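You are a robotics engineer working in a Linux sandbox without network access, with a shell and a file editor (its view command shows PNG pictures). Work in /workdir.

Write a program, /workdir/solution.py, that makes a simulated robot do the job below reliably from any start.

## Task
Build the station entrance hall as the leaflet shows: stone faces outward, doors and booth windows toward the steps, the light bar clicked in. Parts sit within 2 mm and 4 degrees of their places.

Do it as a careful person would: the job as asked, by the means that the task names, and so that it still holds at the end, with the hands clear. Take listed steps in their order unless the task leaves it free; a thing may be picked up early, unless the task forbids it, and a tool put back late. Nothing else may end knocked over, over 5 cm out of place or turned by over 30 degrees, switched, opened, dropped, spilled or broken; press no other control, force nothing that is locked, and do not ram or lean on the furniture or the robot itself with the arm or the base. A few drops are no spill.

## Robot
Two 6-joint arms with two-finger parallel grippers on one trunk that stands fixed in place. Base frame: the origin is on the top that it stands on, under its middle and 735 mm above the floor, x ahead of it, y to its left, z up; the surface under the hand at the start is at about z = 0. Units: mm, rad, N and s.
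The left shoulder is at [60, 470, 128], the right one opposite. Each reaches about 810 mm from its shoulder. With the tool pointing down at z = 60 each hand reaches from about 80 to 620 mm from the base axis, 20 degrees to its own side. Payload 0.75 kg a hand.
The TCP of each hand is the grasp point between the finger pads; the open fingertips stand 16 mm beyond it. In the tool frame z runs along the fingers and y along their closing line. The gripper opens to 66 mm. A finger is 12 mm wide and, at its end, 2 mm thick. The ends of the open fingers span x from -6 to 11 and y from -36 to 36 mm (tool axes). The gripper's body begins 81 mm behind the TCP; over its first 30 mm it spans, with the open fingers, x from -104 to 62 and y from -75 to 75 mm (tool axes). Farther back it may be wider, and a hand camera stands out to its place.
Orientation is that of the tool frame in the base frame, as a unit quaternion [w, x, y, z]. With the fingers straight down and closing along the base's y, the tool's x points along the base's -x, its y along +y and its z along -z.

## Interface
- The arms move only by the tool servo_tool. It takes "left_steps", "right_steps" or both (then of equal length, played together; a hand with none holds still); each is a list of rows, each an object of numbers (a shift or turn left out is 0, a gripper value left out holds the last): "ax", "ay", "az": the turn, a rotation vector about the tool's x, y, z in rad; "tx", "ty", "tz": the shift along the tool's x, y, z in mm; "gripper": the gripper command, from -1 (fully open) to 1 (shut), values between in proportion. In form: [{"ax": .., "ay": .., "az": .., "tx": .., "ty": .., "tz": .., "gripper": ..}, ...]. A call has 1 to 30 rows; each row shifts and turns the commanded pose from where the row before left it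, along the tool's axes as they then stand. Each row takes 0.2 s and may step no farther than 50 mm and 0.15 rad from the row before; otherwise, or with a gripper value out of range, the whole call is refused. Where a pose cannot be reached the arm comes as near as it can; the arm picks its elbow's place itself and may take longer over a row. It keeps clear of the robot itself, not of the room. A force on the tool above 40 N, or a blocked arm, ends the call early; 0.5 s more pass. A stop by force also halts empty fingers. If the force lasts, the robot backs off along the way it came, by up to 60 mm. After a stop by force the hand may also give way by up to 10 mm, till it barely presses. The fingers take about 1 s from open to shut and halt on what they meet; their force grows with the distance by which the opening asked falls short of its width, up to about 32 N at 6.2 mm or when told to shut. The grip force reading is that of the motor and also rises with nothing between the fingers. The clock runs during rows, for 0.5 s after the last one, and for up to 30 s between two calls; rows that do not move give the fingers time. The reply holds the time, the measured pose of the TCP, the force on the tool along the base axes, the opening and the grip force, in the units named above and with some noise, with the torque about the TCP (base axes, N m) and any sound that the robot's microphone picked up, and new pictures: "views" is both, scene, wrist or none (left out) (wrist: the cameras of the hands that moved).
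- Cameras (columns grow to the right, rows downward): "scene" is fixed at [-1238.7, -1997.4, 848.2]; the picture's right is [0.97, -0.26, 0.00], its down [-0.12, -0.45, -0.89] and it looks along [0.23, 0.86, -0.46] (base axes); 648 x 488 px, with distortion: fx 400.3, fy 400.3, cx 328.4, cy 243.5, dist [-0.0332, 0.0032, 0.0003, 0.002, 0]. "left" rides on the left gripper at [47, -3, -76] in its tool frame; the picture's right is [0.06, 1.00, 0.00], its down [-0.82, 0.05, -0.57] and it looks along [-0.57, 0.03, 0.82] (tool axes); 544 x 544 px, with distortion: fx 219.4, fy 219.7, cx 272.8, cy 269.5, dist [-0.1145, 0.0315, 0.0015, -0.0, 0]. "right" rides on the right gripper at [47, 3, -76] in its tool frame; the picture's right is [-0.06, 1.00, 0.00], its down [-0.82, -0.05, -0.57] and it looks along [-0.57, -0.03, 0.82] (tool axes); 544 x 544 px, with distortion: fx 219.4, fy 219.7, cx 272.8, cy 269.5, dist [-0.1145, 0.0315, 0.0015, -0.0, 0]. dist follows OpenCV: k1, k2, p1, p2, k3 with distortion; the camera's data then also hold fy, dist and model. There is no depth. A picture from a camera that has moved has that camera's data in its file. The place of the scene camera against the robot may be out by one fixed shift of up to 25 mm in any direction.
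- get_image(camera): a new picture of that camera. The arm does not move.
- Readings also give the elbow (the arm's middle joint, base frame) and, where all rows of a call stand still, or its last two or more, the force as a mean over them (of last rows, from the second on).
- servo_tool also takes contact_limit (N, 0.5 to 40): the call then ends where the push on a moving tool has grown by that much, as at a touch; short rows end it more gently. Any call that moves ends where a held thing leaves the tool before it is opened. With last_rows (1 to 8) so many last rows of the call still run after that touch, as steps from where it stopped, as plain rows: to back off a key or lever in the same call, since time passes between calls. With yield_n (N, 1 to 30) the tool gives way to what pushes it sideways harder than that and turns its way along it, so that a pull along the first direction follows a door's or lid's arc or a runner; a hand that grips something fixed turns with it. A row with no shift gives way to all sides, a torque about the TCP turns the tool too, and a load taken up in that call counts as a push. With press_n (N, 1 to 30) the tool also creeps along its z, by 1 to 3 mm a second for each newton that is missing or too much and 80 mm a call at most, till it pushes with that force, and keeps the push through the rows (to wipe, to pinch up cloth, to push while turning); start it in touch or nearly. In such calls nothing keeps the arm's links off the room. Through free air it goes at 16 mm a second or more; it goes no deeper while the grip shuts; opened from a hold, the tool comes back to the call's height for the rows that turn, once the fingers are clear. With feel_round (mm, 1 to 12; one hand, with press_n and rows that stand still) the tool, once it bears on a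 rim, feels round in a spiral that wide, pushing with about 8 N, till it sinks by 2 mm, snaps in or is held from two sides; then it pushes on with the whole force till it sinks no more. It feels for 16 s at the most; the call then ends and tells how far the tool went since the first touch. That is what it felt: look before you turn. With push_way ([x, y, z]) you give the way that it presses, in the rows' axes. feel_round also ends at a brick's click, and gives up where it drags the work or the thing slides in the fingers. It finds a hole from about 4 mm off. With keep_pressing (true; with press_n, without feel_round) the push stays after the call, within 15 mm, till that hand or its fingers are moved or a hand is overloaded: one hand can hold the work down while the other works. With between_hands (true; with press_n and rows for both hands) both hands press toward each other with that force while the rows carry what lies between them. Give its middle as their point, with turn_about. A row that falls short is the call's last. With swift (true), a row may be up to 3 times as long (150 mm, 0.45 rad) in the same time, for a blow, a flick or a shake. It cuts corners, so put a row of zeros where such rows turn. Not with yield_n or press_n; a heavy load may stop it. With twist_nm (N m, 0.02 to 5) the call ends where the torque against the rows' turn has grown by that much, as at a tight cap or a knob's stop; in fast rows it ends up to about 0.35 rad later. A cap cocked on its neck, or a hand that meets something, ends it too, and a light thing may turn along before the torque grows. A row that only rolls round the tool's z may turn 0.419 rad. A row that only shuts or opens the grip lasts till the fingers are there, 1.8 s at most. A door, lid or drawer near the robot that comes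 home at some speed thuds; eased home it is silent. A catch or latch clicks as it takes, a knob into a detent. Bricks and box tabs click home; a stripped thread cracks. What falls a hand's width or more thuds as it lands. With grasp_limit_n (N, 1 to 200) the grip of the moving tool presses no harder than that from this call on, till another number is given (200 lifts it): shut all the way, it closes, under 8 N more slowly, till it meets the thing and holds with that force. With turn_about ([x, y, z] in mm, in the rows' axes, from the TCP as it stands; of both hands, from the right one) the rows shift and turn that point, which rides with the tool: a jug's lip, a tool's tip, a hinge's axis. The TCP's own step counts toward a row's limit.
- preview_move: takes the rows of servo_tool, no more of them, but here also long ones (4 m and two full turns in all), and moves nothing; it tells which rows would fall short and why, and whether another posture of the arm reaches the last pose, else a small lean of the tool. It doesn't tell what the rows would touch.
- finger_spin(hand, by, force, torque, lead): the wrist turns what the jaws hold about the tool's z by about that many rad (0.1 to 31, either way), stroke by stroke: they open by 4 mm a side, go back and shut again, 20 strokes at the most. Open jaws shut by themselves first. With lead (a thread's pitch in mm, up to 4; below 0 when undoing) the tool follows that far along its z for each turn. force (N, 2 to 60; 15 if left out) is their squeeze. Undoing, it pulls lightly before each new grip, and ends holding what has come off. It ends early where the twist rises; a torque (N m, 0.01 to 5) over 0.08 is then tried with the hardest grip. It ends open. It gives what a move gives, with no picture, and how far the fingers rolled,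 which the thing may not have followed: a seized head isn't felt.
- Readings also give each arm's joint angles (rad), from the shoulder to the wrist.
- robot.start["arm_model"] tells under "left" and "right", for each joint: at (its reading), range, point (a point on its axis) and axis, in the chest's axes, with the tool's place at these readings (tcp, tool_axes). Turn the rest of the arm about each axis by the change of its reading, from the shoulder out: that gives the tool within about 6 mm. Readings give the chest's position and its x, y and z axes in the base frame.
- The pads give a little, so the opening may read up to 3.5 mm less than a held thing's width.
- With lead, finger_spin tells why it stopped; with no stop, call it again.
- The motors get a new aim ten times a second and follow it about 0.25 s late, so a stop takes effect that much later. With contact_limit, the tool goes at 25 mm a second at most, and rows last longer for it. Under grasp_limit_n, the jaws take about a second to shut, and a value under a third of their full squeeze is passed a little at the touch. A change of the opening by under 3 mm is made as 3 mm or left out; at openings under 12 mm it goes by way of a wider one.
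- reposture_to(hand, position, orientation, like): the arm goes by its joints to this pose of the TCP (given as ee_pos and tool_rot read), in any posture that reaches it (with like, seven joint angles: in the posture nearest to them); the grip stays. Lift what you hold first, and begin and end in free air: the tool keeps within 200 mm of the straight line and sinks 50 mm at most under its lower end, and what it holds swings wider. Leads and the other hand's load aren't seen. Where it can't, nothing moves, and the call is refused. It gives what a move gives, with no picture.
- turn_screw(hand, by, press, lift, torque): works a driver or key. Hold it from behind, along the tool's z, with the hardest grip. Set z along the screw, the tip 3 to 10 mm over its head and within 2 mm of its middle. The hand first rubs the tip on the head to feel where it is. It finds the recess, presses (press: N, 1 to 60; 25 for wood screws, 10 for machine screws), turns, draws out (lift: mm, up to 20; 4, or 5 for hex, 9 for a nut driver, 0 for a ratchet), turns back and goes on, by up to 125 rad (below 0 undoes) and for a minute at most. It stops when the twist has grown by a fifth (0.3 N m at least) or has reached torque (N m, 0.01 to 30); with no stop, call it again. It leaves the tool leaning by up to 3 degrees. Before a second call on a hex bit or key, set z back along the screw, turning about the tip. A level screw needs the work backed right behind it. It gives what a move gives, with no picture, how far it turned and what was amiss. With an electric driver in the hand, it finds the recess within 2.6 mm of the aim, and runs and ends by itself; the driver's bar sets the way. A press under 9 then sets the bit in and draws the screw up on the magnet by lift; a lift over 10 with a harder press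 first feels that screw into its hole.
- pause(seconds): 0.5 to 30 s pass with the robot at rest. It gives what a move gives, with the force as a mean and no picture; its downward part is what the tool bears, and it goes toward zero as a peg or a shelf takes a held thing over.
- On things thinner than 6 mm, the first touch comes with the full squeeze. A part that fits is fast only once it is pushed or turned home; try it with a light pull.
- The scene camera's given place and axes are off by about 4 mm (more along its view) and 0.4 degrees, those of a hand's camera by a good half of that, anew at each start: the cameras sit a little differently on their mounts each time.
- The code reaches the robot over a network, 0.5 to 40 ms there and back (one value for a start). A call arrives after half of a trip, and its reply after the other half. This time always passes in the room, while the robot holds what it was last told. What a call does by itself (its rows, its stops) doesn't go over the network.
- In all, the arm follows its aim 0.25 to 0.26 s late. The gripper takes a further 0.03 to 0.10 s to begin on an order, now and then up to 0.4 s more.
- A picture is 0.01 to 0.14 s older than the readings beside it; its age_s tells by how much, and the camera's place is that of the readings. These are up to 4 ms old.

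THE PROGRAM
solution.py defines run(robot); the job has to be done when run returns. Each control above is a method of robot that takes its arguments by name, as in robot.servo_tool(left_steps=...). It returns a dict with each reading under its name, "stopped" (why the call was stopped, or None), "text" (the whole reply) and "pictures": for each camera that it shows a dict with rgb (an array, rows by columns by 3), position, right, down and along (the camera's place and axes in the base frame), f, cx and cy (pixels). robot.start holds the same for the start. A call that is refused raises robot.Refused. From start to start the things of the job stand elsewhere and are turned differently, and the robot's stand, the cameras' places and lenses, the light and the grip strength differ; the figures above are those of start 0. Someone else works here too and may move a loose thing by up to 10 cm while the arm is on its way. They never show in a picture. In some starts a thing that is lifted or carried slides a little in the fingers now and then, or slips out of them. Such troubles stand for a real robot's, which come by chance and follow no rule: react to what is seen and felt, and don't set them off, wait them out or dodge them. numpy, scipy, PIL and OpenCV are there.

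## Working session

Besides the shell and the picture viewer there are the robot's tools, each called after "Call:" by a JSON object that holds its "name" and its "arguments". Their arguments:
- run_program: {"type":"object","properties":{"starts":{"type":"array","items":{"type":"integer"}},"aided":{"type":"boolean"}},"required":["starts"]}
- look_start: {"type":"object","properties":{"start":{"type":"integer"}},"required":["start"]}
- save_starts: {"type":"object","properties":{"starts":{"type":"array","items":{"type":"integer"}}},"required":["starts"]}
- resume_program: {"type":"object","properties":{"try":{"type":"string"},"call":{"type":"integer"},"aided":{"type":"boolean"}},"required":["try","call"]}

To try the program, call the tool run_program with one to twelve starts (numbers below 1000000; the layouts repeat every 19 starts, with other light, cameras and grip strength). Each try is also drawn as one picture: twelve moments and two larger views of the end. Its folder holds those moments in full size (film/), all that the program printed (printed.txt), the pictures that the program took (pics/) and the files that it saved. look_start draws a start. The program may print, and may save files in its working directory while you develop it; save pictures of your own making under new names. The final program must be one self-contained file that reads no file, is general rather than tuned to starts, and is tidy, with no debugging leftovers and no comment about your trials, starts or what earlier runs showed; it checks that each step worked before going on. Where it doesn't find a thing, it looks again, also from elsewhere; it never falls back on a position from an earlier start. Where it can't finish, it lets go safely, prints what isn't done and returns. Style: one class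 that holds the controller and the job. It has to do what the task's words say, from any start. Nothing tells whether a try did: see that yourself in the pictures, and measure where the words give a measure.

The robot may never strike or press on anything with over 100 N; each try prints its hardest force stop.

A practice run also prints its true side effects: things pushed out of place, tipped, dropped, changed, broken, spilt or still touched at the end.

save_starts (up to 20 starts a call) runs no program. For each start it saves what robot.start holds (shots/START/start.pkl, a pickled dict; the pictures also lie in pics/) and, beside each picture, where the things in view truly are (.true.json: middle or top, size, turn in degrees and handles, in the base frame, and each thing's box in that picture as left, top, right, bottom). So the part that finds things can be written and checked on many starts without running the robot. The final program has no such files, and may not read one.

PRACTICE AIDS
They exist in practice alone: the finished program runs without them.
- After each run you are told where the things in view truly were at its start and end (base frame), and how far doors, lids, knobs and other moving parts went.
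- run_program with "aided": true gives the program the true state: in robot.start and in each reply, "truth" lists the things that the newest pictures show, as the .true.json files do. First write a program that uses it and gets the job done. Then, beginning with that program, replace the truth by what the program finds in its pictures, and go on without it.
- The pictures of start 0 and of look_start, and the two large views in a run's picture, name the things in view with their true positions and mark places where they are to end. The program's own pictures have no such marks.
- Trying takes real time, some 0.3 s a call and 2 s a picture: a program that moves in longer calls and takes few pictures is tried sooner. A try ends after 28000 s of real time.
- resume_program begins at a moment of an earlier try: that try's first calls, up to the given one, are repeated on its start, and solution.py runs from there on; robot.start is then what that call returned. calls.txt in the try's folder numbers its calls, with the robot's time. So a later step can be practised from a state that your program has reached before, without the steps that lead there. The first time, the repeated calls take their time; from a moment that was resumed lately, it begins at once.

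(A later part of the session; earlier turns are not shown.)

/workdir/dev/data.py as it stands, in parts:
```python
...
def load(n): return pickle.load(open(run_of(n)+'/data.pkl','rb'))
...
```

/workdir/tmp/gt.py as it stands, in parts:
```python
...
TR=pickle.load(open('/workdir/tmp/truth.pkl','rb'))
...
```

```bash
cd /workdir; cat src/d_vision.py src/d_vision2.py src/g_find.py
```

```text
# -------------------------------------------------------------------- vision

EDGE_NOISE = 0.7


def project(lens, points):
    """The pixels of points given in the camera's frame."""
    fx, fy, cx, cy, k1, k2, p1, p2 = lens
    z = np.maximum(points[..., 2], 1e-3)
    x, y = points[..., 0] / z, points[..., 1] / z
    r = np.minimum(x * x + y * y, 9)
    g = 1 + r * (k1 + k2 * r)
    return np.stack([fx * (x * g + 2 * p1 * x * y + p2 * (r + 2 * x * x)) + cx,
                     fy * (y * g + p1 * (r + 2 * y * y) + 2 * p2 * x * y) + cy], -1)


def rays_of(lens, pixels):
    rays = np.concatenate([(pixels - lens[2:4]) / lens[:2], np.ones_like(pixels[..., :1])], -1)
    for _ in range(20):
        rays[..., :2] -= 0.9 * (project(lens, rays) - pixels) / lens[:2]
    return rays / np.linalg.norm(rays, axis=-1, keepdims=True)


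def pick(image, pixels):
    pixels = pixels.astype(np.float32)
    return cv2.remap(image, pixels[..., 0], pixels[..., 1], cv2.INTER_CUBIC,
                     borderMode=cv2.BORDER_REPLICATE)


def outline(view, thing, others):
    """The edge points of a body that should show in a view, with their expected contrast."""
    s, M = thing.shape, inverse(view.T) @ thing.T
    P = carry(M, s.points)
    front1, front2 = (((n @ M[:3, :3].T) * P).sum(1) < 0 for n in (s.n1, s.n2))
    uv = project(view.lens, P)
    k = np.flatnonzero(((front1 != front2) | (front1 & ((s.n1 * s.n2).sum(1) < 0.8))) & (P[:, 2] > 10)
                       & (uv.min(1) > 5) & (uv[:, 0] < view.image.shape[1] - 6) & (uv[:, 1] < 440))
    P, uv, along = P[k], uv[k], s.along[k] @ M[:3, :3].T
    tangent = project(view.lens, P + 0.2 * along) - uv
    length = np.linalg.norm(tangent, axis=1) + 1e-9
    normal = tangent[:, ::-1] * (-1, 1) / length[:, None]
    side = np.cross(P, along)
    side /= np.linalg.norm(side, axis=1, keepdims=True) + 1e-9
    rate = ((project(view.lens, P + 0.2 * side) - uv) * normal).sum(1, keepdims=True) / 0.2 + 1e-9
    probes = np.vstack([P + side / rate * d for d in (-1, 1, 0, -4, 4)])
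    distance = np.linalg.norm(probes, axis=1)
    bodies = [thing] + [b for b in others if b is not thing] + view.screens
    hit = cast(bodies, view.T[:3, 3], probes / distance[:, None] @ view.T[:3, :3].T)
    reach, who, stuff, distance = (a.reshape(5, -1) for a in (*hit[:3], distance))
    colour = shade(hit[2], hit[3]).reshape(5, len(k), 3)
    contrast = colour[1] - colour[0]
    ok = ((reach[2] > distance[2] - 0.6) & (stuff != HIDDEN).all(0) & (who[:2] == 0).any(0)
          & (length * P[:, 2] > 0.05 * view.lens[0]) & (np.abs(contrast).max(1) > 12)
          & ((who[:2] == 0) | (reach[:2] > distance[2] - 1.5)).all(0))
    contrast *= (stuff[:2] != ANY).all(0)[:, None]
    return Record(view=view, thing=thing, index=k[ok], points=s.points[k[ok]], uv=uv[ok],
                  normal=normal[ok], contrast=contrast[ok], gain=(side * rate)[ok], depth=P[ok, 2])


def find_edges(line, reach, count=4):
    """Adds to an outline the offsets and strengths of the edges found across it."""
    steps = np.arange(-reach - 1.5, reach + 1.6, 0.5)
    across = line.uv[:, None] + steps[:, None] * line.normal[:, None]
    tangent = line.normal[:, None, ::-1] * (1, -1)
    profile = sum(pick(line.view.image, across + s * tangent) for s in (-1, 0, 1)) / 3
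    light = (np.maximum(profile, 0) / 255) ** 2.2
    after, before = light[:, 3:] + light[:, 2:-1], light[:, 1:-2] + light[:, :-3]
    size = np.linalg.norm(line.contrast, axis=1, keepdims=True)
    slope = np.where(size > 45, np.einsum('nkc,nc->nk', after - before, line.contrast / (size + 1e-9)),
                     np.linalg.norm(after - before, axis=2))
    a, b, c = slope[:, :-2], slope[:, 1:-1], slope[:, 2:]
    strength = b * 58 * ((after + before).mean(2)[:, 1:-1] / 4 + 0.004) ** -0.545
    strength *= (b > a) & (b >= c) & (strength > 5)
    place = steps[2:-3] + 0.25 + 0.25 * np.clip((a - c) / np.minimum(a - 2 * b + c, -1e-6), -2, 2)
    best = np.argsort(-strength, 1)[:, :count]
    line.offsets = np.take_along_axis(place, best, 1)
    line.strengths = np.minimum(np.abs(np.take_along_axis(strength, best, 1)), 60) ** 1.5
    return line


def agreement(line, M, sigma):
    """Each outline point's miss in pixels and its weight, with the body at M in the camera."""
    P = carry(M, line.points)
    miss = line.offsets - ((line.gain * P).sum(1) * line.depth / P[:, 2])[:, None]
    weight = line.strengths * np.exp(-0.5 * (miss / sigma) ** 2)
    total = weight.sum(1)
    return (weight * miss).sum(1) / (total + 1e-9), total / (total + 40)


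def fit(views, things, others, stages):
    """Moves the views, and the things that are free, till outlines and pictures agree.

    Each stage is a search width and the falling tolerances, in pixels. Each thing gets the
    count of its outline points and the share of them that were found; returns the covariance.
    """
    free = [item for item in views + things if item.info is not None]
    slot = {id(item): slice(6 * i, 6 * i + 6) for i, item in enumerate(free)}
    for reach, sigmas in stages:
        lines = [outline(view, thing, things + others) for view in views for thing in things]
        lines = [find_edges(line, reach) for line in lines if len(line.uv)]
        for sigma in sigmas:
            H, pull = np.zeros((6 * len(free),) * 2), np.zeros(6 * len(free))
            for item in free:
                H[slot[id(item)], slot[id(item)]] = item.info
                pull[slot[id(item)]] = item.info @ offset(item.prior, item.T)
            for line in lines:
                line.miss, line.weight = agreement(line, inverse(line.view.T) @ line.thing.T, sigma)
                P, g = carry(line.thing.T, line.points), line.gain @ line.view.T[:3, :3].T
                J = np.zeros((len(P), len(pull)))
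                for item, sign in ((line.thing, 1), (line.view, -1)):
                    if item.info is not None:
                        J[:, slot[id(item)]] = sign * np.c_[g, np.cross(P - item.T[:3, 3], g)]
                weighted = J.T * line.weight / max(EDGE_NOISE, sigma) ** 2
                H += weighted @ J
                pull += weighted @ line.miss
            step = np.linalg.solve(H, pull)
            for item in free:
                item.T = nudge(item.T, step[slot[id(item)]])
    spread = np.linalg.inv(H)
    for item in views + things:
        weights = np.concatenate([[]] + [l.weight for l in lines if item is l.thing or item is l.view])
        item.count, item.share = len(weights), weights.sum() / max(len(weights), 1)
        item.spread = spread[slot[id(item)], slot[id(item)]] if item.info is not None else None
    return lines


FINE = [(3, (1.2, 0.8, 0.7))]
NEAR = [(6, (3, 2, 1.5))] + FINE
FAR = [(12, (6, 5, 4, 3))] + NEAR


# Searching goes by colour: a pose scores where its pixels fit the part better than they fit
# what is known to stand there. Colours are binned by red/green, blue/green and brightness.

TONE_LOW, TONE_STEP, TONE_BINS = np.array([-0.9, -0.9, 2.5]), np.array([0.03, 0.03, 0.1]), (60, 42, 32)
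STRANGE = 5.0
ROWS = 400


def tone(rgb):
    r, g, b = np.moveaxis(np.log(rgb + 4), -1, 0)
    return np.stack([r - g, b - g, (r + g + b) / 3], -1)


def facing(normal_z):
    return (normal_z > 0.25).astype(int) + (normal_z > 0.7)


def oddness_table():
    """How odd each binned colour is for each stuff, on an upright, a sloping and a level face."""
    tones = TONE_LOW + (np.indices(TONE_BINS).reshape(3, -1).T + 0.5) * TONE_STEP
    table = np.zeros((len(COLOURS), 3, len(tones)), np.float32)
    for stuff, (level, shadow) in product(range(len(COLOURS)), enumerate((1, 0.45, 0))):
        usual = tone(COLOURS[stuff])
        hue = 0.035 + 0.03 * shadow + 0.13 * np.abs(usual[:2]).max() + 0.05 * max(4.5 - usual[2], 0)
        miss = tones - usual - shadow * np.array([0.01, -0.08, -0.66])
        miss /= np.c_[np.full((len(miss), 2), hue), np.where(miss[:, 2] < 0, 0.45, 0.2 + 0.15 * shadow)]
        table[stuff, level] = np.minimum(2.5 * np.log1p((miss ** 2).sum(1) / 3) + 0.5 * shadow, STRANGE)
    table[ANY] = 1.5
    return table


ODDNESS = oddness_table()


def digest(view, bodies):
    """Renders the known bodies into a view and bins its colours, freed of their cast."""
    grid = np.stack(np.meshgrid(np.arange(0.5, view.image.shape[1], 2), np.arange(0.5, ROWS, 2)), -1)
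    view.rays = rays_of(view.lens, grid).reshape(-1, 3) @ view.T[:3, :3].T
    view.reach, view.stuff, view.level = np.full(len(view.rays), np.inf), *np.zeros((2, len(view.rays)), int)
    paint(view, view.screens + bodies)
    tones = tone(view.image[:ROWS])
    plain = np.isin(view.stuff, (MAT, TABLE))
    tints = (tones[::2, ::2].reshape(-1, 3) - tone(COLOURS)[view.stuff])[plain]
    tints = tints[(np.abs(tints) < (0.2, 0.16, 0.6)).all(1)]
    tones -= np.median(tints, 0) + (0, 0, 0.02) if len(tints) > 2000 else 0
    view.bins = np.ravel_multi_index(np.moveaxis(((tones - TONE_LOW) / TONE_STEP).astype(int), -1, 0),
                                     TONE_BINS, 'clip').ravel()
    rows, columns = np.indices(tones.shape[:2]) // 2
    view.cell = (rows * grid.shape[1] + columns).ravel().astype(np.int32)


def paint(view, bodies):
    reach, _, stuff, normal = cast(bodies, view.T[:3, 3], view.rays)
    k = reach < view.reach
    view.reach[k], view.stuff[k], view.level[k] = reach[k], stuff[k], facing(normal[k, 2])


def sight(view, points):
    """The pixel's index for points in the camera's frame, and whether nothing known hides them."""
    u, v = np.moveaxis((project(view.lens.astype(np.float32), points) + 0.5).astype(int), -1, 0)
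    inside = (points[..., 2] > 10) & (u >= 0) & (u < view.image.shape[1]) & (v >= 0) & (v < ROWS)
    pixel = (v * view.image.shape[1] + u) * inside
    distance = np.sqrt(np.einsum('...i,...i', points, points))
    return pixel, inside & (distance < view.reach[view.cell[pixel]] + 6), distance


def oddness(view, pixel):
    cell = view.cell[pixel]
    return ODDNESS[view.stuff[cell], view.level[cell], view.bins[pixel]]


def evidence(views, form, poses, thin=1):
    """For each pose of a shape, how much better it explains the views, and its area in them."""
    points, normals, stuffs, areas = (a[::thin] for a in vars(form.skin).values())
    gain, area = np.zeros((2, len(poses)))
    level = facing(poses[:, 2, :3] @ normals.T)
    for view in views:
        M = (inverse(view.T) @ poses).astype(np.float32)
        middle = M[:, :3, :3] @ form.middle + M[:, :3, 3]
        k = np.flatnonzero((middle[:, 2] > 0) & (middle[:, 1] < middle[:, 2]) & ((middle ** 2).sum(1) < 520 ** 2))
        turn = M[k, :3, :3].transpose(0, 2, 1)
        P = points.astype(np.float32) @ turn + M[k, None, :3, 3]
        pixel, seen, distance = sight(view, P)
        slant = np.maximum(-np.einsum('...i,...i', P, normals.astype(np.float32) @ turn), 0) / distance
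        weight = seen * slant * areas * thin * (view.lens[0] / np.maximum(distance, 100)) ** 2
        gain[k] += (weight * (oddness(view, pixel) - ODDNESS[stuffs, level[k], view.bins[pixel]])).sum(1)
        area[k] += weight.sum(1)
    return gain, area


def promise(views, form, points):
    """How well the colours seen at each point speak for a shape there."""
    best = ODDNESS[np.unique(form.skin.stuffs)].min((0, 1))
    total, count = np.zeros((2, len(points)))
    for view in views:
        pixel, seen, distance = sight(view, carry(inverse(view.T), points).astype(np.float32))
        seen &= distance < 520
        total += seen * (oddness(view, pixel) - best[view.bins[pixel]] - 1)
        count += seen
    return np.maximum(total / (count + 1.5), 0)


def spun(poses, turns, form):
    """Poses turned about the shape's middle by rotation vectors in world axes."""
    result = poses.copy()
    result[:, :3, :3] = Rotation.from_rotvec(turns).as_matrix() @ poses[:, :3, :3]
    result[:, :3, 3] += (poses[:, :3, :3] - result[:, :3, :3]) @ form.middle
    return result


def evolve(poses, rate, vary, rounds=14, keep=24):
    """Improves poses by varying the best of them, by less and less; returns the best one."""
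    scores = rate(poses, 5)
    poses = poses[np.argsort(-scores)[:keep * 6]]
    scores = rate(poses, 1)
    for scale in np.geomspace(1, 0.12, rounds):
        best = np.argsort(-scores)[:max(int(keep * scale), 5)]
        young = vary(poses[np.resize(best, 130)], scale)
        poses, scores = np.vstack([poses[best], young]), np.r_[scores[best], rate(young, 1)]
    return poses[scores.argmax()]


    # ---- finding things

    def floor(self, points):
        """The height of the table, the mat or the plate under these points."""
        heights = np.zeros(points.shape[:-1])
        if self.plate is not None:
            local = carry(inverse(self.plate.T), points)[..., :2]
            for s, top in ((MAT_BOARD, MAT_TOP), (PLATE, PLATE_TOP)):
                heights[((local > s.low[:2]) & (local < s.high[:2])).all(-1)] = top
        return heights

    def grounded(self, form, poses):
        """These poses, raised or lowered till the shape touches the floor."""
        probes = form.probes[::len(form.probes) // 150 + 1]
        points = np.vstack([probes, form.corners]) @ poses[:, :3, :3].transpose(0, 2, 1) + poses[:, None, :3, 3]
        poses[:, 2, 3] -= (points[..., 2] - self.floor(points)).min(1)
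        return poses

    def search(self, views, form, hints=(), tips=True):
        """The pose on the floor that best explains the views, or None."""
        rng, size = self.random, form.high - form.low
        spots = np.mgrid[-20:560:5, -760:330:5, 0:1].reshape(3, -1).T + rng.uniform(-2, 2, 3) * (1, 1, 0)
        spots[:, 2] = self.floor(spots)
        hope = np.max([promise(views, form, spots + Z * h) for h in {7, max(0.6 * size[2], 7)}], 0) ** 3
        if hope.max() == 0:
            return None
        n = 2500
        rests = np.array([frame(R=spin(v * np.pi / 2)) for v in (0 * X, 0 * X, 0 * X, X, -X, Y, -Y, 2 * X)])
        poses = spun(rests[rng.integers(len(rests) if tips else 1, size=n)], rng.uniform(0, 7, (n, 1)) * Z, form)
        inner = form.middle + 0.8 * (rng.choice(form.skin.points, n) - form.middle)
        poses[:, :3, 3] = rng.choice(spots, n, p=hope / hope.sum()) - (poses[:, :3, :3] @ inner[..., None])[..., 0]

        def vary(parents, scale):
            m = len(parents)
            turns = rng.normal(size=(m, 3)) * np.array([0.6, 0.6, 1]) * scale * 12 / (size.max() * 0.4 + 25)
            turns[(rng.random(m) < 0.6) | (not tips), :2] = 0
            leap = rng.random(m) < 0.2
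            axes = np.where((rng.random((m, 1)) < 0.5) | (not tips), Z, parents[np.arange(m), :3, rng.integers(3, size=m)])
            turns[leap] = (axes * rng.integers(1, 4, (m, 1)) * np.pi / 2)[leap]
            young = spun(parents, turns, form)
            young[:, :2, 3] += rng.normal(size=(m, 2)) * rng.random((m, 1)) * scale * (6 + size.max() / 10)
            return self.grounded(form, young)

        poses = np.vstack([self.grounded(form, poses), np.reshape(hints, (-1, 4, 4))])
        return evolve(poses, lambda p, thin: evidence(views, form, p, thin)[0], vary)
```

```bash
cd /workdir; cat src/e_control.py src/f_plan.py
```

```text
# ---------------------------------------------------------------- controller

# Spreads of an arm's errors: joint zeros, sag per N m, the shoulder's pose, the camera's mount.
ERROR_SPREADS = np.r_[[3 * DEG] * 6, [0.3 * DEG] * 6, 10, 10, 4, 0.4 * DEG, 0.4 * DEG, 2 * DEG,
                      [2.5] * 3, [0.3 * DEG] * 3]
JOINT_LEVERS = np.array([450, 450, 350, 200, 250, 100])
MARGIN = 18
MODEL_NOISE = np.linalg.inv(tightness(0.25, 0.06))


class Trouble(Exception):
    """A step did not work."""


class Builder:
    """Drives the robot and builds the hall."""

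    def __init__(self, robot):
        self.robot = robot
        self.arms = [Record(name=name, aim=None, errors=np.zeros(24), fixes=[], held=None, hold=None,
                            doubt=np.diag(ERROR_SPREADS ** 2))
                     for name in HANDS]
        self.right, self.left = self.arms
        self.read(robot.start)
        for arm in self.arms:
            picture = robot.start['pictures'][arm.name]
            u, _, v = np.linalg.svd(np.c_[picture['right'], picture['down'], picture['along']])
            arm.mount = inverse(chain(arm.name, arm.q)[0]) @ frame(picture['position'], u @ v)
            arm.lens = np.r_[picture['f'], picture['fy'], picture['cx'], picture['cy'], picture['dist'][:4]]
        self.scenery = [body(form, np.eye(4)) for form in ROOM]
        self.keep_out, self.things = [], []

    # ---- readings and calibration

    def read(self, reply):
        """Takes in a reply; the joint angles are sharpened by the pose that comes with them."""
        self.reply = reply
        for arm in self.arms:
            q = np.delete(reply[arm.name + '_joint angles'], 2) * JOINT_SIGNS[arm.name]
            turn = Rotation.from_quat(np.roll(reply[arm.name + '_tool_rot'], -1)).as_matrix()
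            T, points, axes = chain(arm.name, q)
            J = jacobian(points, axes, T[:3, 3])
            weighted = J.T @ tightness(0.08, 0.05)
            miss = offset(frame(reply[arm.name + '_ee_pos'], turn), T)
            arm.q = q + np.linalg.solve(weighted @ J + np.eye(6) / 0.0004 ** 2, weighted @ miss)
            arm.aim = arm.q if arm.aim is None else arm.aim
            arm.opening = reply[arm.name + '_grip_width']
            arm.force = np.array(reply[arm.name + '_contact_force'])

    def shoulder_error(self, arm):
        return nudge(frame(SHOULDER[arm.name]), arm.errors[12:18]) @ frame(-SHOULDER[arm.name])

    def joint_error(self, arm, q):
        return arm.errors[:6] + arm.errors[6:12] * gravity_torques(arm.name, q)

    def tool(self, arm, q=None):
        """Where the tool truly is at these joint readings."""
        q = arm.q if q is None else q
        return self.shoulder_error(arm) @ chain(arm.name, q + self.joint_error(arm, q))[0]

    def eye(self, arm):
        """The camera's pose in the tool's frame."""
        return nudge(arm.mount, arm.errors[18:])

    def readings_for(self, arm, T):
        """The joint readings at which the tool is truly at T, or None out of range."""
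        q = joints_of(arm.name, inverse(self.shoulder_error(arm)) @ T)
        if q is None:
            return None
        q = q - self.joint_error(arm, q - self.joint_error(arm, q))
        q[5] = (q[5] + np.pi) % (2 * np.pi) - np.pi
        return q if ((q > JOINT_LOW) & (q < JOINT_HIGH)).all() else None

    def camera(self, arm, q):
        """The camera's pose at these readings and how it depends on the arm's errors."""
        B = self.shoulder_error(arm)
        T, points, axes = chain(arm.name, q + self.joint_error(arm, q))
        T = B @ T
        C = T @ self.eye(arm)
        J = jacobian(carry(B, points), axes @ B[:3, :3].T, C[:3, 3])
        base = np.eye(6)
        base[:3, 3:] = -skew(C[:3, 3] - SHOULDER[arm.name])
        return C, np.hstack([J, J * gravity_torques(arm.name, q), base, np.kron(np.eye(2), T[:3, :3])])

    def learn(self, view):
        """Refits the arm's errors, given one more view whose true pose has been found."""
        arm = view.arm
        seen = np.linalg.inv(view.spread) - view.info
        place = nudge(view.T, np.linalg.solve(seen + 1e-4 * np.eye(6), view.info @ offset(view.T, view.prior)))
        arm.fixes.append((view.q, place, np.linalg.solve(np.eye(6) + seen @ MODEL_NOISE, seen)))
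        for _ in range(3 if len(arm.fixes) < 6 else 1):
            H, pull = np.diag(ERROR_SPREADS ** -2.0), -arm.errors / ERROR_SPREADS ** 2
            for q, T, info in arm.fixes:
                C, J = self.camera(arm, q)
                miss = offset(T, C)
                weighted = J.T @ info / (1 + (miss @ info @ miss / 60) * (len(arm.fixes) > 6))
                H, pull = H + weighted @ J, pull + weighted @ miss
            arm.doubt = np.linalg.inv(H)
            arm.errors = arm.errors + arm.doubt @ pull

    def snap(self, arm):
        picture = self.robot.get_image(camera=arm.name)['pictures'][arm.name]
        C, J = self.camera(arm, arm.q)
        screens = [b for other in self.arms for b in self.limbs(other, other.q, other.opening)]
        return Record(arm=arm, q=arm.q, image=picture['rgb'].astype(np.float32), lens=arm.lens, T=C,
                      prior=C, info=np.linalg.inv(J @ arm.doubt @ J.T + MODEL_NOISE), screens=screens)

    # ---- motion

    def rows(self, arm, aims, stretch=1):
        """The steps of the tool that lead its command through these joint aims."""
        rows, T = [], chain(arm.name, arm.aim)[0]
        for aim in aims:
            way = offset(chain(arm.name, aim)[0], T)
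            n = int(max(np.linalg.norm(way[:3]) / 48, np.linalg.norm(way[3:]) / 0.145) / stretch) + 1
            for _ in range(n):
                row = np.r_[way[:3] @ T[:3, :3], way[3:] @ T[:3, :3]] / n
                rows.append(dict(zip(('tx', 'ty', 'tz', 'ax', 'ay', 'az'), row.tolist())))
                T = nudge(T, way / n)
        return rows

    def send(self, arm, aims, rest=0, **options):
        """Plays joint aims as rows; returns why the robot stopped early, if it did."""
        rows = self.rows(arm, aims)
        rows += [{'tz': 0.0}] * rest
        for i in range(0, len(rows), 30):
            self.read(self.robot.servo_tool(**{arm.name + '_steps': rows[i:i + 30]}, **options))
            if 'out of reach' in self.reply['text']:
                arm.aim = arm.q + FRICTION_MIDDLE
                raise Trouble('the arm fell short')
            if self.reply['stopped']:
                break
        arm.aim = aims[-1] if len(aims) else arm.aim
        return self.reply['stopped']

    def follow(self, arm, path, rest=0, **options):
        """Leads the joints along a path of readings, each ahead by the lag that friction causes."""
        aims, at, aim, lead = [], arm.q, arm.aim, arm.aim - arm.q
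        for q in path:
            moves = np.abs(q - at) > 0.05 * DEG
            lead = np.where(moves, FRICTION_MIDDLE + np.sign(q - at) * FRICTION_BAND, lead)
            aim, at = np.where(moves, q + lead, aim), np.where(moves, q, at)
            aims.append(aim)
        stopped = self.send(arm, aims, rest, **options)
        if stopped:
            arm.aim = arm.q + FRICTION_MIDDLE
        else:
            lag = arm.aim - arm.q
            lag = np.where(moves, lag + 0.6 * (lead - lag), lag)
            arm.aim = arm.q + np.clip(lag, FRICTION_MIDDLE - 1.3 * FRICTION_BAND,
                                      FRICTION_MIDDLE + 1.3 * FRICTION_BAND)
        return stopped

    def straight(self, arm, start, goal, step=30):
        """The readings along a straight way of the tool, or None where they leave the range."""
        way = offset(goal, start)
        n = int(max(np.linalg.norm(way[:3]) / step, np.linalg.norm(way[3:]) / (step * 0.004))) + 1
        path = [self.readings_for(arm, nudge(start, way * (i + 1) / n)) for i in range(n)]
        return None if any(q is None for q in path) else path

    def glide(self, arm, goal, step=30, **options):
        path = self.straight(arm, self.tool(arm), goal, step)
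        if path is None:
            raise Trouble('a pose is out of reach')
        return self.follow(arm, path, **options)

    def swing(self, arm, goal, **options):
        q = self.readings_for(arm, goal)
        if q is None:
            raise Trouble('a pose is out of reach')
        n = int(max(np.abs(q - arm.q).max() / 0.13, np.linalg.norm(offset(goal, self.tool(arm))[:3]) / 35)) + 1
        return self.follow(arm, list(np.linspace(arm.q, q, n + 1)[1:]), **options)

    def grip(self, arm, opening, **options):
        order = float(np.clip(1 - opening / 33, -1, 1))
        self.read(self.robot.servo_tool(**{arm.name + '_steps': [{'gripper': order}]}, **options))


    # ---- planning

    def limbs(self, arm, q, opening):
        """The hand and the forearm as bodies, at these readings."""
        B = self.shoulder_error(arm)
        T, points, axes = chain(arm.name, q + self.joint_error(arm, q))
        forearm = frame(points[3], np.c_[np.cross(axes[4], axes[3]), axes[4], axes[3]])
        return hand_bodies(B @ T, opening) + [body(LOWER_ARM, B @ forearm)]

    def obstacles(self, arm, but=None):
        other = self.left if arm is self.right else self.right
        return (self.scenery + self.keep_out + self.limbs(other, other.q, other.opening)
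                + [thing for thing in self.things if thing is not but and thing is not arm.held])

    def room(self, arm, path, opening=None):
        """The clearance of the arm, and of what it holds, at each of these readings."""
        clouds = []
        for q in path:
            bodies = self.limbs(arm, q, arm.opening if opening is None else opening)
            clouds.append(cloud(bodies + ([body(arm.held.shape, bodies[0].T @ arm.hold)] if arm.held else [])))
        return clearance(np.array(clouds), self.obstacles(arm))

    def leg(self, arm, a, b, margins):
        """Rows from readings a to b, slower where it is tight; None if the margins are not kept."""
        length = np.abs(b - a) @ JOINT_LEVERS
        way = np.linspace(0, length, int(length / 22) + 2)
        path = np.linspace(a, b, len(way))
        need = np.minimum(MARGIN, np.minimum(margins[0] + 0.15 * way, margins[1] + 0.15 * way[::-1]) - 1)
        if (self.room(arm, path[3::6]) < need[3::6]).any() if len(path) > 3 else False:
            return None
        room = self.room(arm, path)
        if (room < need).any():
            return None
        pace = np.minimum(np.clip(2.5 * room, 15, 70), 0.14 * length / (np.abs(b - a).max() + 1e-9) + 1e-9)
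        time = np.r_[0, np.cumsum(np.diff(way) / pace[1:])]
        steps = np.interp(np.linspace(0, time[-1], int(time[-1]) + 2)[1:], time, np.linspace(0, 1, len(way)))
        return [a + (b - a) * t for t in steps] + [b]

    def routes(self, arm, start, goal):
        """Clear ways between two sets of readings, the shortest first."""
        ends, legs = [], {}
        for q in (start, goal):
            T = self.tool(arm, q)
            inward = (SHOULDER[arm.name] - T[:3, 3]) * (1, 1, 0)
            inward /= np.linalg.norm(inward)
            vias = [self.readings_for(arm, shifted(T, Z * up + inward * back))
                    for up, back in product((25, 70, 130, 200), (0, 70, 150))]
            vias = [q] + [via for via in vias if via is not None and np.abs(via - q).max() < 1.5]
            ends.append([(via, room) for via, room in zip(vias, self.room(arm, vias)) if via is q or room > 8])
        ways = [[ends[0][0], a, b, ends[1][0]] for a, b in product(*ends)]
        for way in sorted(ways, key=lambda w: (np.abs(np.diff([q for q, _ in w], axis=0)) @ JOINT_LEVERS).sum()):
            pairs = [(a, b) for a, b in zip(way, way[1:]) if a is not b]
            for a, b in sorted(pairs, key=lambda pair: (id(pair[0]), id(pair[1])) not in legs):
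                if (id(a), id(b)) not in legs:
                    legs[id(a), id(b)] = self.leg(arm, a[0], b[0], (a[1], b[1]))
                if legs[id(a), id(b)] is None:
                    break
            else:
                yield [q for a, b in pairs for q in legs[id(a), id(b)]]

    def allowed(self, arm, path):
        """Whether the robot finds that this path from here keeps clear of its own body."""
        picks = np.unique(np.linspace(0, len(path) - 1, 12).round().astype(int))
        rows = self.rows(arm, [path[i] for i in picks], 20)
        try:
            return 'every row is in reach' in self.robot.preview_move(**{arm.name + '_steps': rows})['text']
        except self.robot.Refused:
            return True

    def travel(self, arm, goal):
        """Takes the arm to these readings by a clear way; False if there is none."""
        for path in islice(self.routes(arm, arm.q, goal), 3):
            if self.allowed(arm, path):
                if self.follow(arm, path):
                    raise Trouble('the arm was stopped on its way: ' + self.reply['stopped'])
                return True
        return False

    def viewpoints(self, arm, target, distances, bearing=None, slants=(0, 20, 40)):
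        """Readings from which the hand's camera sees the target, with the camera's place."""
        toward = np.arctan2(*(target - SHOULDER[arm.name])[1::-1])
        for distance, slant, turn in product(distances, slants, (0, -40, 40, -80, 80, -130, 130)):
            R = downward((toward if bearing is None else bearing) + turn * DEG, slant * DEG)
            sight = np.array([0, -0.55, 1]) / np.hypot(0.55, 1)
            T = frame(target - R @ carry(self.eye(arm), sight * distance), R)
            q = self.readings_for(arm, T)
            if q is not None:
                yield q, carry(T, self.eye(arm)[:3, 3])
```

```bash
cd /workdir; cat dev/lab.py dev/data.py dev/survey_probe.py tmp/gt.py tmp/det.py
```

```text
"""experiment harness around src/*"""
import glob,pickle,sys,time
exec(''.join(open(f).read() for f in sorted(glob.glob('/workdir/src/[a-y]_*.py'))))
np.set_printoptions(precision=2,suppress=True,linewidth=170)
def d6(x): return np.r_[x[:3],np.degrees(x[3:])].round(2)
def overlay(view,lines,s=3,pad=25,box=None):
    L=[l for l in lines if l.view is view]
    U=[project(view.lens,carry(inverse(view.T)@l.thing.T,l.points)) for l in L]
    if box is None:
        A=np.vstack(U) if U else np.array([[0,0],[544,544]]); box=np.clip(np.r_[A.min(0)-pad,A.max(0)+pad],0,544)
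    x0,y0,x1,y1=[int(v) for v in box]
    im=cv2.resize(np.ascontiguousarray(view.image[y0:y1,x0:x1,::-1]).astype(np.uint8),None,fx=s,fy=s,interpolation=cv2.INTER_CUBIC)
    for l,u in zip(L,U):
        for p,w in zip(((u-[x0,y0]+.5)*s-.5).round().astype(int),l.weight):
            cv2.circle(im,(int(p[0]),int(p[1])),1 if s>2 else 0,(0,255,0) if w>.4 else (0,0,255),-1)
    return np.ascontiguousarray(im[::-1,::-1])
def coarse(view,thing,others):
    line=find_edges(outline(view,thing,others),36,8); best=[]
    for a,b,c in product(np.arange(-.14,.141,.015),np.arange(-.14,.141,.015),(-.05,0,.05)):
        best.append((agreement(line,inverse(view.T@frame(R=spin(np.array([a,b,c]))))@thing.T,2.5)[1].sum(),a,b,c))
    view.T=view.T@frame(R=spin(np.array(max(best)[1:])))
class Lab(Builder):
    def __init__(s,robot,dy=0):
        super().__init__(robot); s.dy=dy; s.pics=[]; s.log=[]; s.n=0
        s.plate=body(PLATE,upright(352,-200+dy,21,-90*DEG)); s.fixed=[s.plate]
        s.scenery+=[body(f,s.plate.T) for f in BOARD]+[s.plate]; s.ground=s.scenery[:-1]
    def read(s,reply):
        super().read(reply)
        if hasattr(s,'log'): s.log.append(dict(q=[a.q for a in s.arms],aim=[a.aim for a in s.arms],rep={k:v for k,v in reply.items() if k!='pictures'}))
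        if reply['stopped']: print('   STOP',reply['stopped'])
    def snap(s,arm,tag=''):
        v=super().snap(arm); v.n=len(s.pics)
        s.pics.append(dict(rgb=v.image.astype(np.uint8),hand=arm.name,q=arm.q,T=v.T,info=v.info,tag=tag,tools=[s.tool(a) for a in s.arms],openings=[a.opening for a in s.arms],lens=v.lens,view=v)); return v
    def save(s):
        for p in s.pics:
            if 'view' in p: p['Tfit']=p.pop('view').T
        pickle.dump(dict(pics=s.pics,log=s.log,arms=[{k:v for k,v in vars(a).items() if k!='held'} for a in s.arms]),open('data.pkl','wb'))
    def looking(s,arm,target,dist,R,u=0,v=-.5):
        return frame(np.array(target,float)-R@carry(s.eye(arm),np.array([u,v,1])*dist),R)
    def fix(s,arm,tag='cal'):
        v=s.snap(arm,tag); rough=np.sqrt(np.diag(np.linalg.inv(v.info))[3:]).max()/DEG
        if rough>1: coarse(v,s.plate,s.ground)
        fit([v],s.fixed,s.ground,FAR if rough>.3 else NEAR)
        print('fix',arm.name,v.n,'rough %.2f share %.2f n %d'%(rough,v.share,v.count),d6(offset(v.T,v.prior)))
        if v.share>.6: s.learn(v)
        return v
    def calibrate(s):
        a=s.right; c=s.plate.T[:3,3]
        for yaw,pitch,dist,u in((0,0,260,0),(20,5,220,.2),(60,15,200,-.2),(120,0,200,0),(170,-15,210,0),(60,-15,230,.3),(-30,15,200,0),(-70,0,190,-.2),(0,25,240,0),(0,-10,180,0)):
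            try: s.swing(a,s.looking(a,c,dist,downward(yaw*DEG,pitch*DEG),u),rest=1)
            except Trouble: print('skip',yaw,pitch); continue
            s.fix(a)
        print('errors',np.degrees(a.errors[:12]),d6(a.errors[12:18]),d6(a.errors[18:]))
    def settle(s,arm,goal,tries=4,mm=.3,deg=.1,say=True):
        out=[]
        for i in range(tries):
            s.glide(arm,goal,10,rest=1); e=d6(offset(s.tool(arm),goal)); out.append((np.linalg.norm(e[:3]).round(2),np.linalg.norm(e[3:]).round(2)))
            if out[-1][0]<mm and out[-1][1]<deg: break
        if say: print('  settle',' '.join('%.2f/%.2f'%o for o in out))
    def park(s): s.swing(s.left,frame((260,290,230),downward(-60*DEG,30*DEG)))
    def observer(s,target,dist=340,az=-65,down=33):
        """left camera looks at target"""
        l=s.left
        s.swing(l,s.looking(l,target,dist,downward(az*DEG,(90-down-8)*DEG),0,-.5),rest=1)
    def calibrate_left(s):
        for dist,az,down in((350,-65,48),(330,-55,42),(340,-75,40),(340,-65,33)):
            s.observer(s.plate.T[:3,3],dist,az,down); s.fix(s.left)
    def socket(s,x,y,turn=0,z=-5): return s.plate.T@upright(x,y,z,turn*DEG)
    def measure(s,form,inhand,arms,name,loose=(3,3),stages=None):
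        r=s.right; th=body(form,s.tool(r)@inhand,tightness(*loose)); V=[s.snap(a,name) for a in arms]
        L=fit(V,[th]+s.fixed,s.ground,stages or FAR)
        new=s.eye(r)@inverse(V[0].T)@th.T
        print(name,[v.n for v in V],'share %.2f n %d'%(th.share,th.count),'cam',d6(offset(V[0].T,V[0].prior)),'change',d6(offset(th.T,s.tool(r)@inhand)),'sd',d6(np.sqrt(np.diag(th.spread))))
        for v in V:
            u=project(v.lens,carry(inverse(v.T)@th.T,form.corners)); cv2.imwrite('o%03d.png'%v.n,overlay(v,L,3,box=np.clip(np.r_[u.min(0)-40,u.max(0)+40],0,544)))
        return th,V,new
    def feel(s,arm,press,radius,**kw):
        t0=s.reply['clock']; T0=s.tool(arm)
        s.read(s.robot.servo_tool(**{arm.name+'_steps':[{'tz':0.}]*2},press_n=press,push_way=list(map(float,-Z@T0[:3,:3])),**({'feel_round':radius} if radius else {}),**kw))
        arm.aim=arm.q+FRICTION_MIDDLE
        print('  feel %.1fs'%(s.reply['clock']-t0),d6(offset(s.tool(arm),T0)),'F',arm.force,'|',s.note())
    def note(s): return ' / '.join(x for x in s.reply['text'].split('\n') if not x.startswith(('left_','right_','clock','chest','truth','right joints','left joints')))[:400]
    def truth(s,name):
        r=s.robot.get_image(camera='right')
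        return [(t['centre'],t['yaw'],t['tilt'],t['foot_top_z']) for t in r['truth'] if name in t['name']] if isinstance(r.get('truth'),list) else r.get('truth')
    def tr(s,name,near):
        c=[t for t in s.reply.get('truth',[]) if name in t['name']]
        if not c: return None
        t=min(c,key=lambda t:np.linalg.norm(np.array(t['centre'][:2])-near[:2])); return t['centre'][:2],t['yaw'],t['tilt'],t['foot_top_z'][0]
    def take(s,T,depth,yaw,pitch,opening,dx=0,dy=0,lift=60,back=.6,force=200):
        r=s.right; R=downward(yaw*DEG,pitch*DEG); G=frame(carry(T,(dx,dy,depth))-16*R[:,2],R)
        s.park(); s.glide(r,frame((*s.tool(r)[:2,3],max(200,s.tool(r)[2,3])),s.tool(r)[:3,:3])) if s.tool(r)[2,3]<190 else 0
        s.swing(r,frame((G[0,3]*.5+160,G[1,3]*.5-110,220),R)); s.grip(r,opening)
        s.swing(r,frame(G[:3,3]-R[:,2]*20+Z*40,R),rest=1); s.snap(r,'look')
        s.glide(r,shifted(G,Z*15),15,rest=1); s.glide(r,G,8,rest=1); print('at',d6(offset(s.tool(r),G)))
        T0=s.tool(r); s.grip(r,0,grasp_limit_n=force); print('grip',r.opening,s.reply['right_gripper_force'],d6(offset(s.tool(r),T0)),s.note())
        inhand=inverse(s.tool(r))@T
        s.glide(r,shifted(s.tool(r),Z*25),10); print('lifted',r.opening,r.force,s.note())
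        s.glide(r,shifted(s.tool(r),(0,-back*lift,lift)),30); return inhand
import glob,pickle,numpy as np
def run_of(n): return sorted(glob.glob(f'/workdir/runs/01[567]_start{n}'))[0]
def load(n): return pickle.load(open(run_of(n)+'/data.pkl','rb'))
def truth_of(d):
    out=[]
    for e in d['log']:
        for t in e['rep'].get('truth',[]) or []:
            if not any(o['name']==t['name'] and np.linalg.norm(np.subtract(o['centre'],t['centre']))<5 for o in out): out.append(t)
    return out
import sys,os; sys.path.insert(0,'/workdir/dev')
from lab import *
def look(b,arm,target,distances,bearing=None,slants=(0,20,40),tag='survey'):
    for q,c in b.viewpoints(arm,np.array(target,float),distances,bearing,slants):
        if b.room(arm,[q])[0]>12 and b.travel(arm,q):
            v=b.fix(arm,tag) if tag=='cal' else b.snap(arm,tag); print(tag,arm.name,v.n,target,c.round(),'%.1f'%time.process_time()); return v
    print('no view',target)
def run(robot):
    sys.stdout=open('log.txt','w',buffering=1)
    n=int(os.getcwd().split('start')[-1])%19; dy=-100*(n in(13,14,15))
    b=Lab(robot,dy); r,l=b.right,b.left; c=b.plate.T[:3,3]
    b.keep_out=[body(shape([box((40,560),(-750,900),(0,125),ANY)],500),np.eye(4))]
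    try:
        b.travel(l,b.readings_for(l,frame((280,330,260),downward(-40*DEG,20*DEG))))
        look(b,r,(330,-250,0),(380,),0,tag='first'); 
        for bearing,slant,dist in ((0,10,330),(60,20,290),(120,0,270),(170,-15,270),(60,-20,280),(-30,20,280),(-80,0,260)):
            look(b,r,c,(dist,dist+40),bearing*DEG,(slant,0),'cal')
        for x,y,bearing in ((250,-480,0),(440,-470,-30),(130,-280,60),(120,-80,60),(270,-30,30),(430,-40,60)):
            look(b,r,(x,y+(dy if x>200 else 0),0),(280,320),bearing*DEG)
        b.travel(r,b.readings_for(r,frame((270,-430,260),downward(0))))
        for bearing,slant,dist in ((-65,35,390),(-45,45,370),(-85,50,360)):
            look(b,l,c,(dist,dist+50,dist+100),bearing*DEG,(slant,55),'cal')
        for x,y,bearing in ((130,110,-60),(280,130,-90),(440,130,-30),(380,40,-90)):
            look(b,l,(x,y+(dy if x>200 else 0),0),(280,320),bearing*DEG)
    finally: b.save()
"""ground truth bodies per layout, refined by edge fit; pickled poses"""
import sys; sys.path[:0]=['dev','tmp']
from lab import *
from data import *
SH={'double bench':BENCH,'ticket booth':BOOTH,'window wall':WINDOW_WALL,'door wall':DOOR_WALL,'short side wall':SIDE_WALL,'column':COLUMN,'ceiling frame':FRAME,'light bar':BAR,'gabled roof':ROOF,'clock turret':TURRET,'dome':DOME}
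TR=pickle.load(open('/workdir/tmp/truth.pkl','rb'))
def scenery(n):
    P=upright(352,-200-100*(n in(13,14,15)),21,-90*DEG); return [body(f,np.eye(4)) for f in ROOM]+[body(f,P) for f in BOARD+[PLATE]]
def truth_bodies(n):
    return [body(SH[t['name']],upright(*t['centre'][:2],t['foot_top_z'][0],t['yaw']*DEG),name=t['name']) for t in TR[n] if t['name'] in SH and not t['tilt']]
def views(d):
    V=[]
    for i,p in enumerate(d['pics']):
        V.append(Record(n=i,hand=p['hand'],image=p['rgb'].astype(np.float32),lens=p['lens'],T=p['Tfit'],prior=p['Tfit'],info=None,given=p['info'],screens=[b for T,o in zip(p['tools'],p['openings']) for b in hand_bodies(T,o)]))
    return V
if __name__=='__main__':
    g=np.stack(np.meshgrid(np.arange(1,544,3.),np.arange(1,330,3.)),-1); rows=[]
    for n in range(19):
        B=scenery(n)+truth_bodies(n)
        for v in views(load(n))[3:]:
            rays=rays_of(v.lens,g.reshape(-1,2))@v.T[:3,:3].T
            reach,who,stuff,normal=cast(B+v.screens,v.T[:3,3],rays)
            key=(stuff*100+who+1+np.round(normal[:,2]*2)*10000).reshape(g.shape[:2]).astype(np.float32)
            ok=(cv2.erode(key,np.ones((2,2)))==cv2.dilate(key,np.ones((2,2)))).ravel()&(reach<520)&(stuff>1)
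            rgb=v.image[1::3,1::3][:g.shape[0],:g.shape[1]].reshape(-1,3)
            kind=np.array([list(SH).index(B[w].name) if 4<=w<len(B) else -1 for w in who[ok]])
            rows.append(np.c_[np.full(ok.sum(),n),np.full(ok.sum(),v.n),stuff[ok],kind,normal[ok],rgb[ok],g.reshape(-1,2)[ok],v.T[:3,3]+rays[ok]*reach[ok,None]])
    np.save('tmp/colours.npy',np.vstack(rows).astype(np.float32))
import sys; sys.path[:0]=['dev','tmp']
from gt import *
ORDER=[ROOF,FRAME,DOOR_WALL,WINDOW_WALL,SIDE_WALL,SIDE_WALL]+[COLUMN]*6+[BAR,TURRET,BOOTH,BENCH,BENCH,DOME]
def judge(n,form,T):
    c=carry(T,form.middle); C=[t for t in TR[n] if SH.get(t['name']) is form]
    tilt=np.degrees(np.arccos(np.clip(T[2,2],-1,1)))
    if not C: return 'no truth %s yaw %.0f tilt %.0f'%(c.round(),heading(T)/DEG,tilt),False
    t=min(C,key=lambda t:np.linalg.norm(t['centre']-c)); m=360/form.turns if form is not DOME else 1e-3; dy=(heading(T)/DEG-t['yaw']+m/2)%m-m/2
    bad=np.linalg.norm(c-t['centre'])>4 or (abs(dy)>6 and t['tilt']<40) or abs(tilt-t['tilt'])>8
    return 'd %s yaw %.1f tilt %.0f/%d'%((c-t['centre']).round(1),dy,tilt,t['tilt']),bad
def fake(n):
    b=Builder.__new__(Builder); b.scenery=scenery(n); b.plate=b.scenery[-1]; b.random=np.random.default_rng(0); b.things=[]; b.keep_out=[]; return b
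if __name__=='__main__':
  for n in map(int,sys.argv[1:]):
    b=fake(n); V=views(load(n))[1:]; t0=time.time()
    for v in V: digest(v,b.scenery)
    print('== layout',n,'digest %.1f'%(time.time()-t0))
    for form in ORDER:
        t0=time.time(); T=b.search(V,form,tips=form.high.max()<60)
        if T is None: print(form.name,'none'); continue
        g,a=evidence(V,form,T[None]); s,bad=judge(n,form,T)
        print('%-14s %.1fs gain %6.0f area %6.0f q %.2f'%(form.name,time.time()-t0,g[0],a[0],g[0]/a[0]),s,'BAD'*bool(bad))
        for v in V: paint(v,[body(form,T)])
```

```bash
cd /workdir; ls runs | tail -5; ls runs/011_start10 | head -40; cat tmp/mont.py tmp/show.py tmp/lg.py tmp/ins.py; python3 - <<'E'
import sys; sys.path[:0]=['dev','tmp']
from gt import *
for t in TR[0]: print(t)
d=load(0)
ims=[d['pics'][i]['rgb'][::-1,::-1] for i in (0,1,8,12,14,20)]
cv2.imwrite('tmp/m.png',np.vstack([np.hstack(ims[:3]),np.hstack(ims[3:])])[:,:,::-1])
E
```

```text
017_start13
017_start15
017_start16
017_start17
017_start18
calls.txt
data.pkl
film
film.png
o014.png
o015.png
o016.png
o017.png
o018.png
o019.png
o020.png
o021.png
o022.png
o023.png
o024.png
o025.png
o026.png
o027.png
o028.png
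o029.png
o030.png
o031.png
o032.png
o033.png
o034.png
pics
printed.txt
solution.py
import sys, cv2, numpy as np
def montage(files, out, cols=3, scale=1.0, rot=False):
    ims=[cv2.imread(f) for f in files]
    if rot: ims=[cv2.rotate(i,cv2.ROTATE_180) for i in ims]
    h=max(i.shape[0] for i in ims); w=max(i.shape[1] for i in ims)
    rows=(len(ims)+cols-1)//cols
    M=np.zeros((rows*h,cols*w,3),np.uint8)
    for k,i in enumerate(ims):
        r,c=divmod(k,cols); M[r*h:r*h+i.shape[0],c*w:c*w+i.shape[1]]=i
        cv2.putText(M,'/'.join(files[k].split('/')[-3:])[-34:],(c*w+4,r*h+h-8),0,0.55,(0,255,255),1)
    if scale!=1: M=cv2.resize(M,None,fx=scale,fy=scale,interpolation=cv2.INTER_AREA if scale<1 else cv2.INTER_CUBIC)
    cv2.imwrite(out,M)
if __name__=='__main__':
    montage(sys.argv[4:],sys.argv[1],int(sys.argv[2]),float(sys.argv[3]))
import sys,pickle,cv2,numpy as np
def show(ims,out='tmp/m.png',cols=3,labels=None):
    h=max(i.shape[0] for i in ims); w=max(i.shape[1] for i in ims); rows=(len(ims)+cols-1)//cols
    M=np.zeros((rows*h,cols*w,3),np.uint8)
    for k,i in enumerate(ims):
        r,c=divmod(k,cols); M[r*h:r*h+i.shape[0],c*w:c*w+i.shape[1]]=i
        if labels is not None: cv2.putText(M,str(labels[k]),(c*w+4,r*h+18),0,0.6,(0,255,255),2)
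    cv2.imwrite(out,M)
def crop(rgb,box,s):
    x0,y0,x1,y1=box
    return cv2.resize(np.ascontiguousarray(rgb[y0:y1,x0:x1][::-1,::-1,::-1]),None,fx=s,fy=s,interpolation=cv2.INTER_CUBIC)
if __name__=='__main__':
    d=pickle.load(open(sys.argv[1]+'/data.pkl','rb')); idx=eval(sys.argv[2]); box=eval(sys.argv[3]); s=float(sys.argv[4]); cols=int(sys.argv[5])
    show([crop(d['pics'][i]['rgb'],box,s) for i in idx],cols=cols,labels=list(idx))
import pickle,numpy as np,sys
np.set_printoptions(precision=2,suppress=True,linewidth=200)
d=pickle.load(open(sys.argv[1]+'/data.pkl','rb')); L=d['log']
for i in range(int(sys.argv[2]),min(len(L),int(sys.argv[3]))):
    r=L[i]['rep']; n=' / '.join(x for x in r['text'].split('\n') if not x.startswith(('left_','right_','clock','chest','truth','right joints','left joints')))[:330]
    print(i,r['clock'],r['right_ee_pos'],'lag',np.degrees(L[i]['aim'][0]-L[i]['q'][0]).round(1) if 0 else '',r['right_contact_force'],r['right_grip_width'],n)
import sys,pickle; sys.path[:0]=['dev','tmp']
from lab import *
from show import show
d=pickle.load(open(f'runs/{sys.argv[1]}/data.pkl','rb')); names=sys.argv[2].split(','); hw,hh,s,cols=[float(x) for x in sys.argv[3].split(',')]
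ims=[];lab=[]
for i,p in enumerate(d['pics']):
    if p['tag'] in names and p['hand']=='left':
        u=project(p['lens'],carry(inverse(p['T']),[300,-140,175.])); x0,y0=int(max(0,u[0]-hw)),int(max(0,u[1]-hh))
        im=p['rgb'][y0:y0+int(2*hh),x0:x0+int(2*hw),::-1]; im=(255*(im/255)**.75).astype(np.uint8)
        ims.append(cv2.resize(np.ascontiguousarray(im[::-1,::-1]),None,fx=s,fy=s,interpolation=cv2.INTER_CUBIC)); lab.append(i)
show(ims,cols=int(cols),labels=lab)
{'name': 'window wall', 'centre': [405.0, 35.0, 59.0], 'size': [174.0, 14.0, 100.0], 'yaw': -90.0, 'tilt': 0, 'foot_top_z': [9.0, 109.0]}
{'name': 'door wall', 'centre': [350.0, 35.0, 59.0], 'size': [174.0, 14.0, 100.0], 'yaw': -90.0, 'tilt': 0, 'foot_top_z': [9.0, 109.0]}
{'name': 'short side wall', 'centre': [295.0, 85.0, 59.0], 'size': [46.0, 12.0, 100.0], 'yaw': -90.0, 'tilt': 0, 'foot_top_z': [9.0, 109.0]}
{'name': 'double bench', 'centre': [133.0, 17.0, 9.0], 'size': [36.0, 14.0, 17.0], 'yaw': 179.0, 'tilt': 0, 'foot_top_z': [0.0, 17.0]}
{'name': 'short side wall', 'centre': [295.0, -15.0, 59.0], 'size': [46.0, 12.0, 100.0], 'yaw': -90.0, 'tilt': 0, 'foot_top_z': [9.0, 109.0]}
{'name': 'ticket booth', 'centre': [229.0, -152.0, 27.0], 'size': [32.0, 20.0, 36.0], 'yaw': 142.0, 'tilt': 0, 'foot_top_z': [9.0, 45.0]}
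{'name': 'column', 'centre': [235.0, 135.0, 62.0], 'size': [16.0, 16.0, 106.0], 'yaw': -90.0, 'tilt': 0, 'foot_top_z': [9.0, 115.0]}
{'name': 'column', 'centre': [235.0, 95.0, 62.0], 'size': [16.0, 16.0, 106.0], 'yaw': -90.0, 'tilt': 0, 'foot_top_z': [9.0, 115.0]}
{'name': 'column', 'centre': [235.0, 55.0, 62.0], 'size': [16.0, 16.0, 106.0], 'yaw': -90.0, 'tilt': 0, 'foot_top_z': [9.0, 115.0]}
{'name': 'column', 'centre': [235.0, 15.0, 62.0], 'size': [16.0, 16.0, 106.0], 'yaw': -90.0, 'tilt': 0, 'foot_top_z': [9.0, 115.0]}
{'name': 'column', 'centre': [235.0, -25.0, 62.0], 'size': [16.0, 16.0, 106.0], 'yaw': -90.0, 'tilt': 0, 'foot_top_z': [9.0, 115.0]}
{'name': 'column', 'centre': [235.0, -65.0, 62.0], 'size': [16.0, 16.0, 106.0], 'yaw': -90.0, 'tilt': 0, 'foot_top_z': [9.0, 115.0]}
{'name': 'ceiling frame', 'centre': [275.0, -435.0, 20.0], 'size': [187.0, 125.0, 22.0], 'yaw': -90.0, 'tilt': 0, 'foot_top_z': [9.0, 31.0]}
{'name': 'gabled roof', 'centre': [430.0, -450.0, 31.0], 'size': [179.0, 117.0, 44.0], 'yaw': -90.0, 'tilt': 0, 'foot_top_z': [9.0, 53.0]}
{'name': 'clock turret', 'centre': [469.0, -153.0, 31.0], 'size': [28.0, 28.0, 44.0], 'yaw': 145.0, 'tilt': 0, 'foot_top_z': [9.0, 53.0]}
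{'name': 'dome', 'centre': [475.0, -312.0, 24.0], 'size': [24.0, 24.0, 30.0], 'yaw': -90.0, 'tilt': 0, 'foot_top_z': [9.0, 39.0]}
{'name': 'double bench', 'centre': [218.0, -311.0, 18.0], 'size': [36.0, 14.0, 17.0], 'yaw': 143.0, 'tilt': 0, 'foot_top_z': [9.0, 26.0]}
{'name': 'light bar', 'centre': [475.0, 53.0, 13.0], 'size': [147.0, 13.0, 8.0], 'yaw': -89.0, 'tilt': 0, 'foot_top_z': [9.0, 17.0]}
{'name': 'stepped podium', 'centre': [343.0, -200.0, 15.0], 'size': [188.0, 144.0, 12.0], 'yaw': -90.0, 'tilt': 0, 'foot_top_z': [9.0, 21.0]}
```

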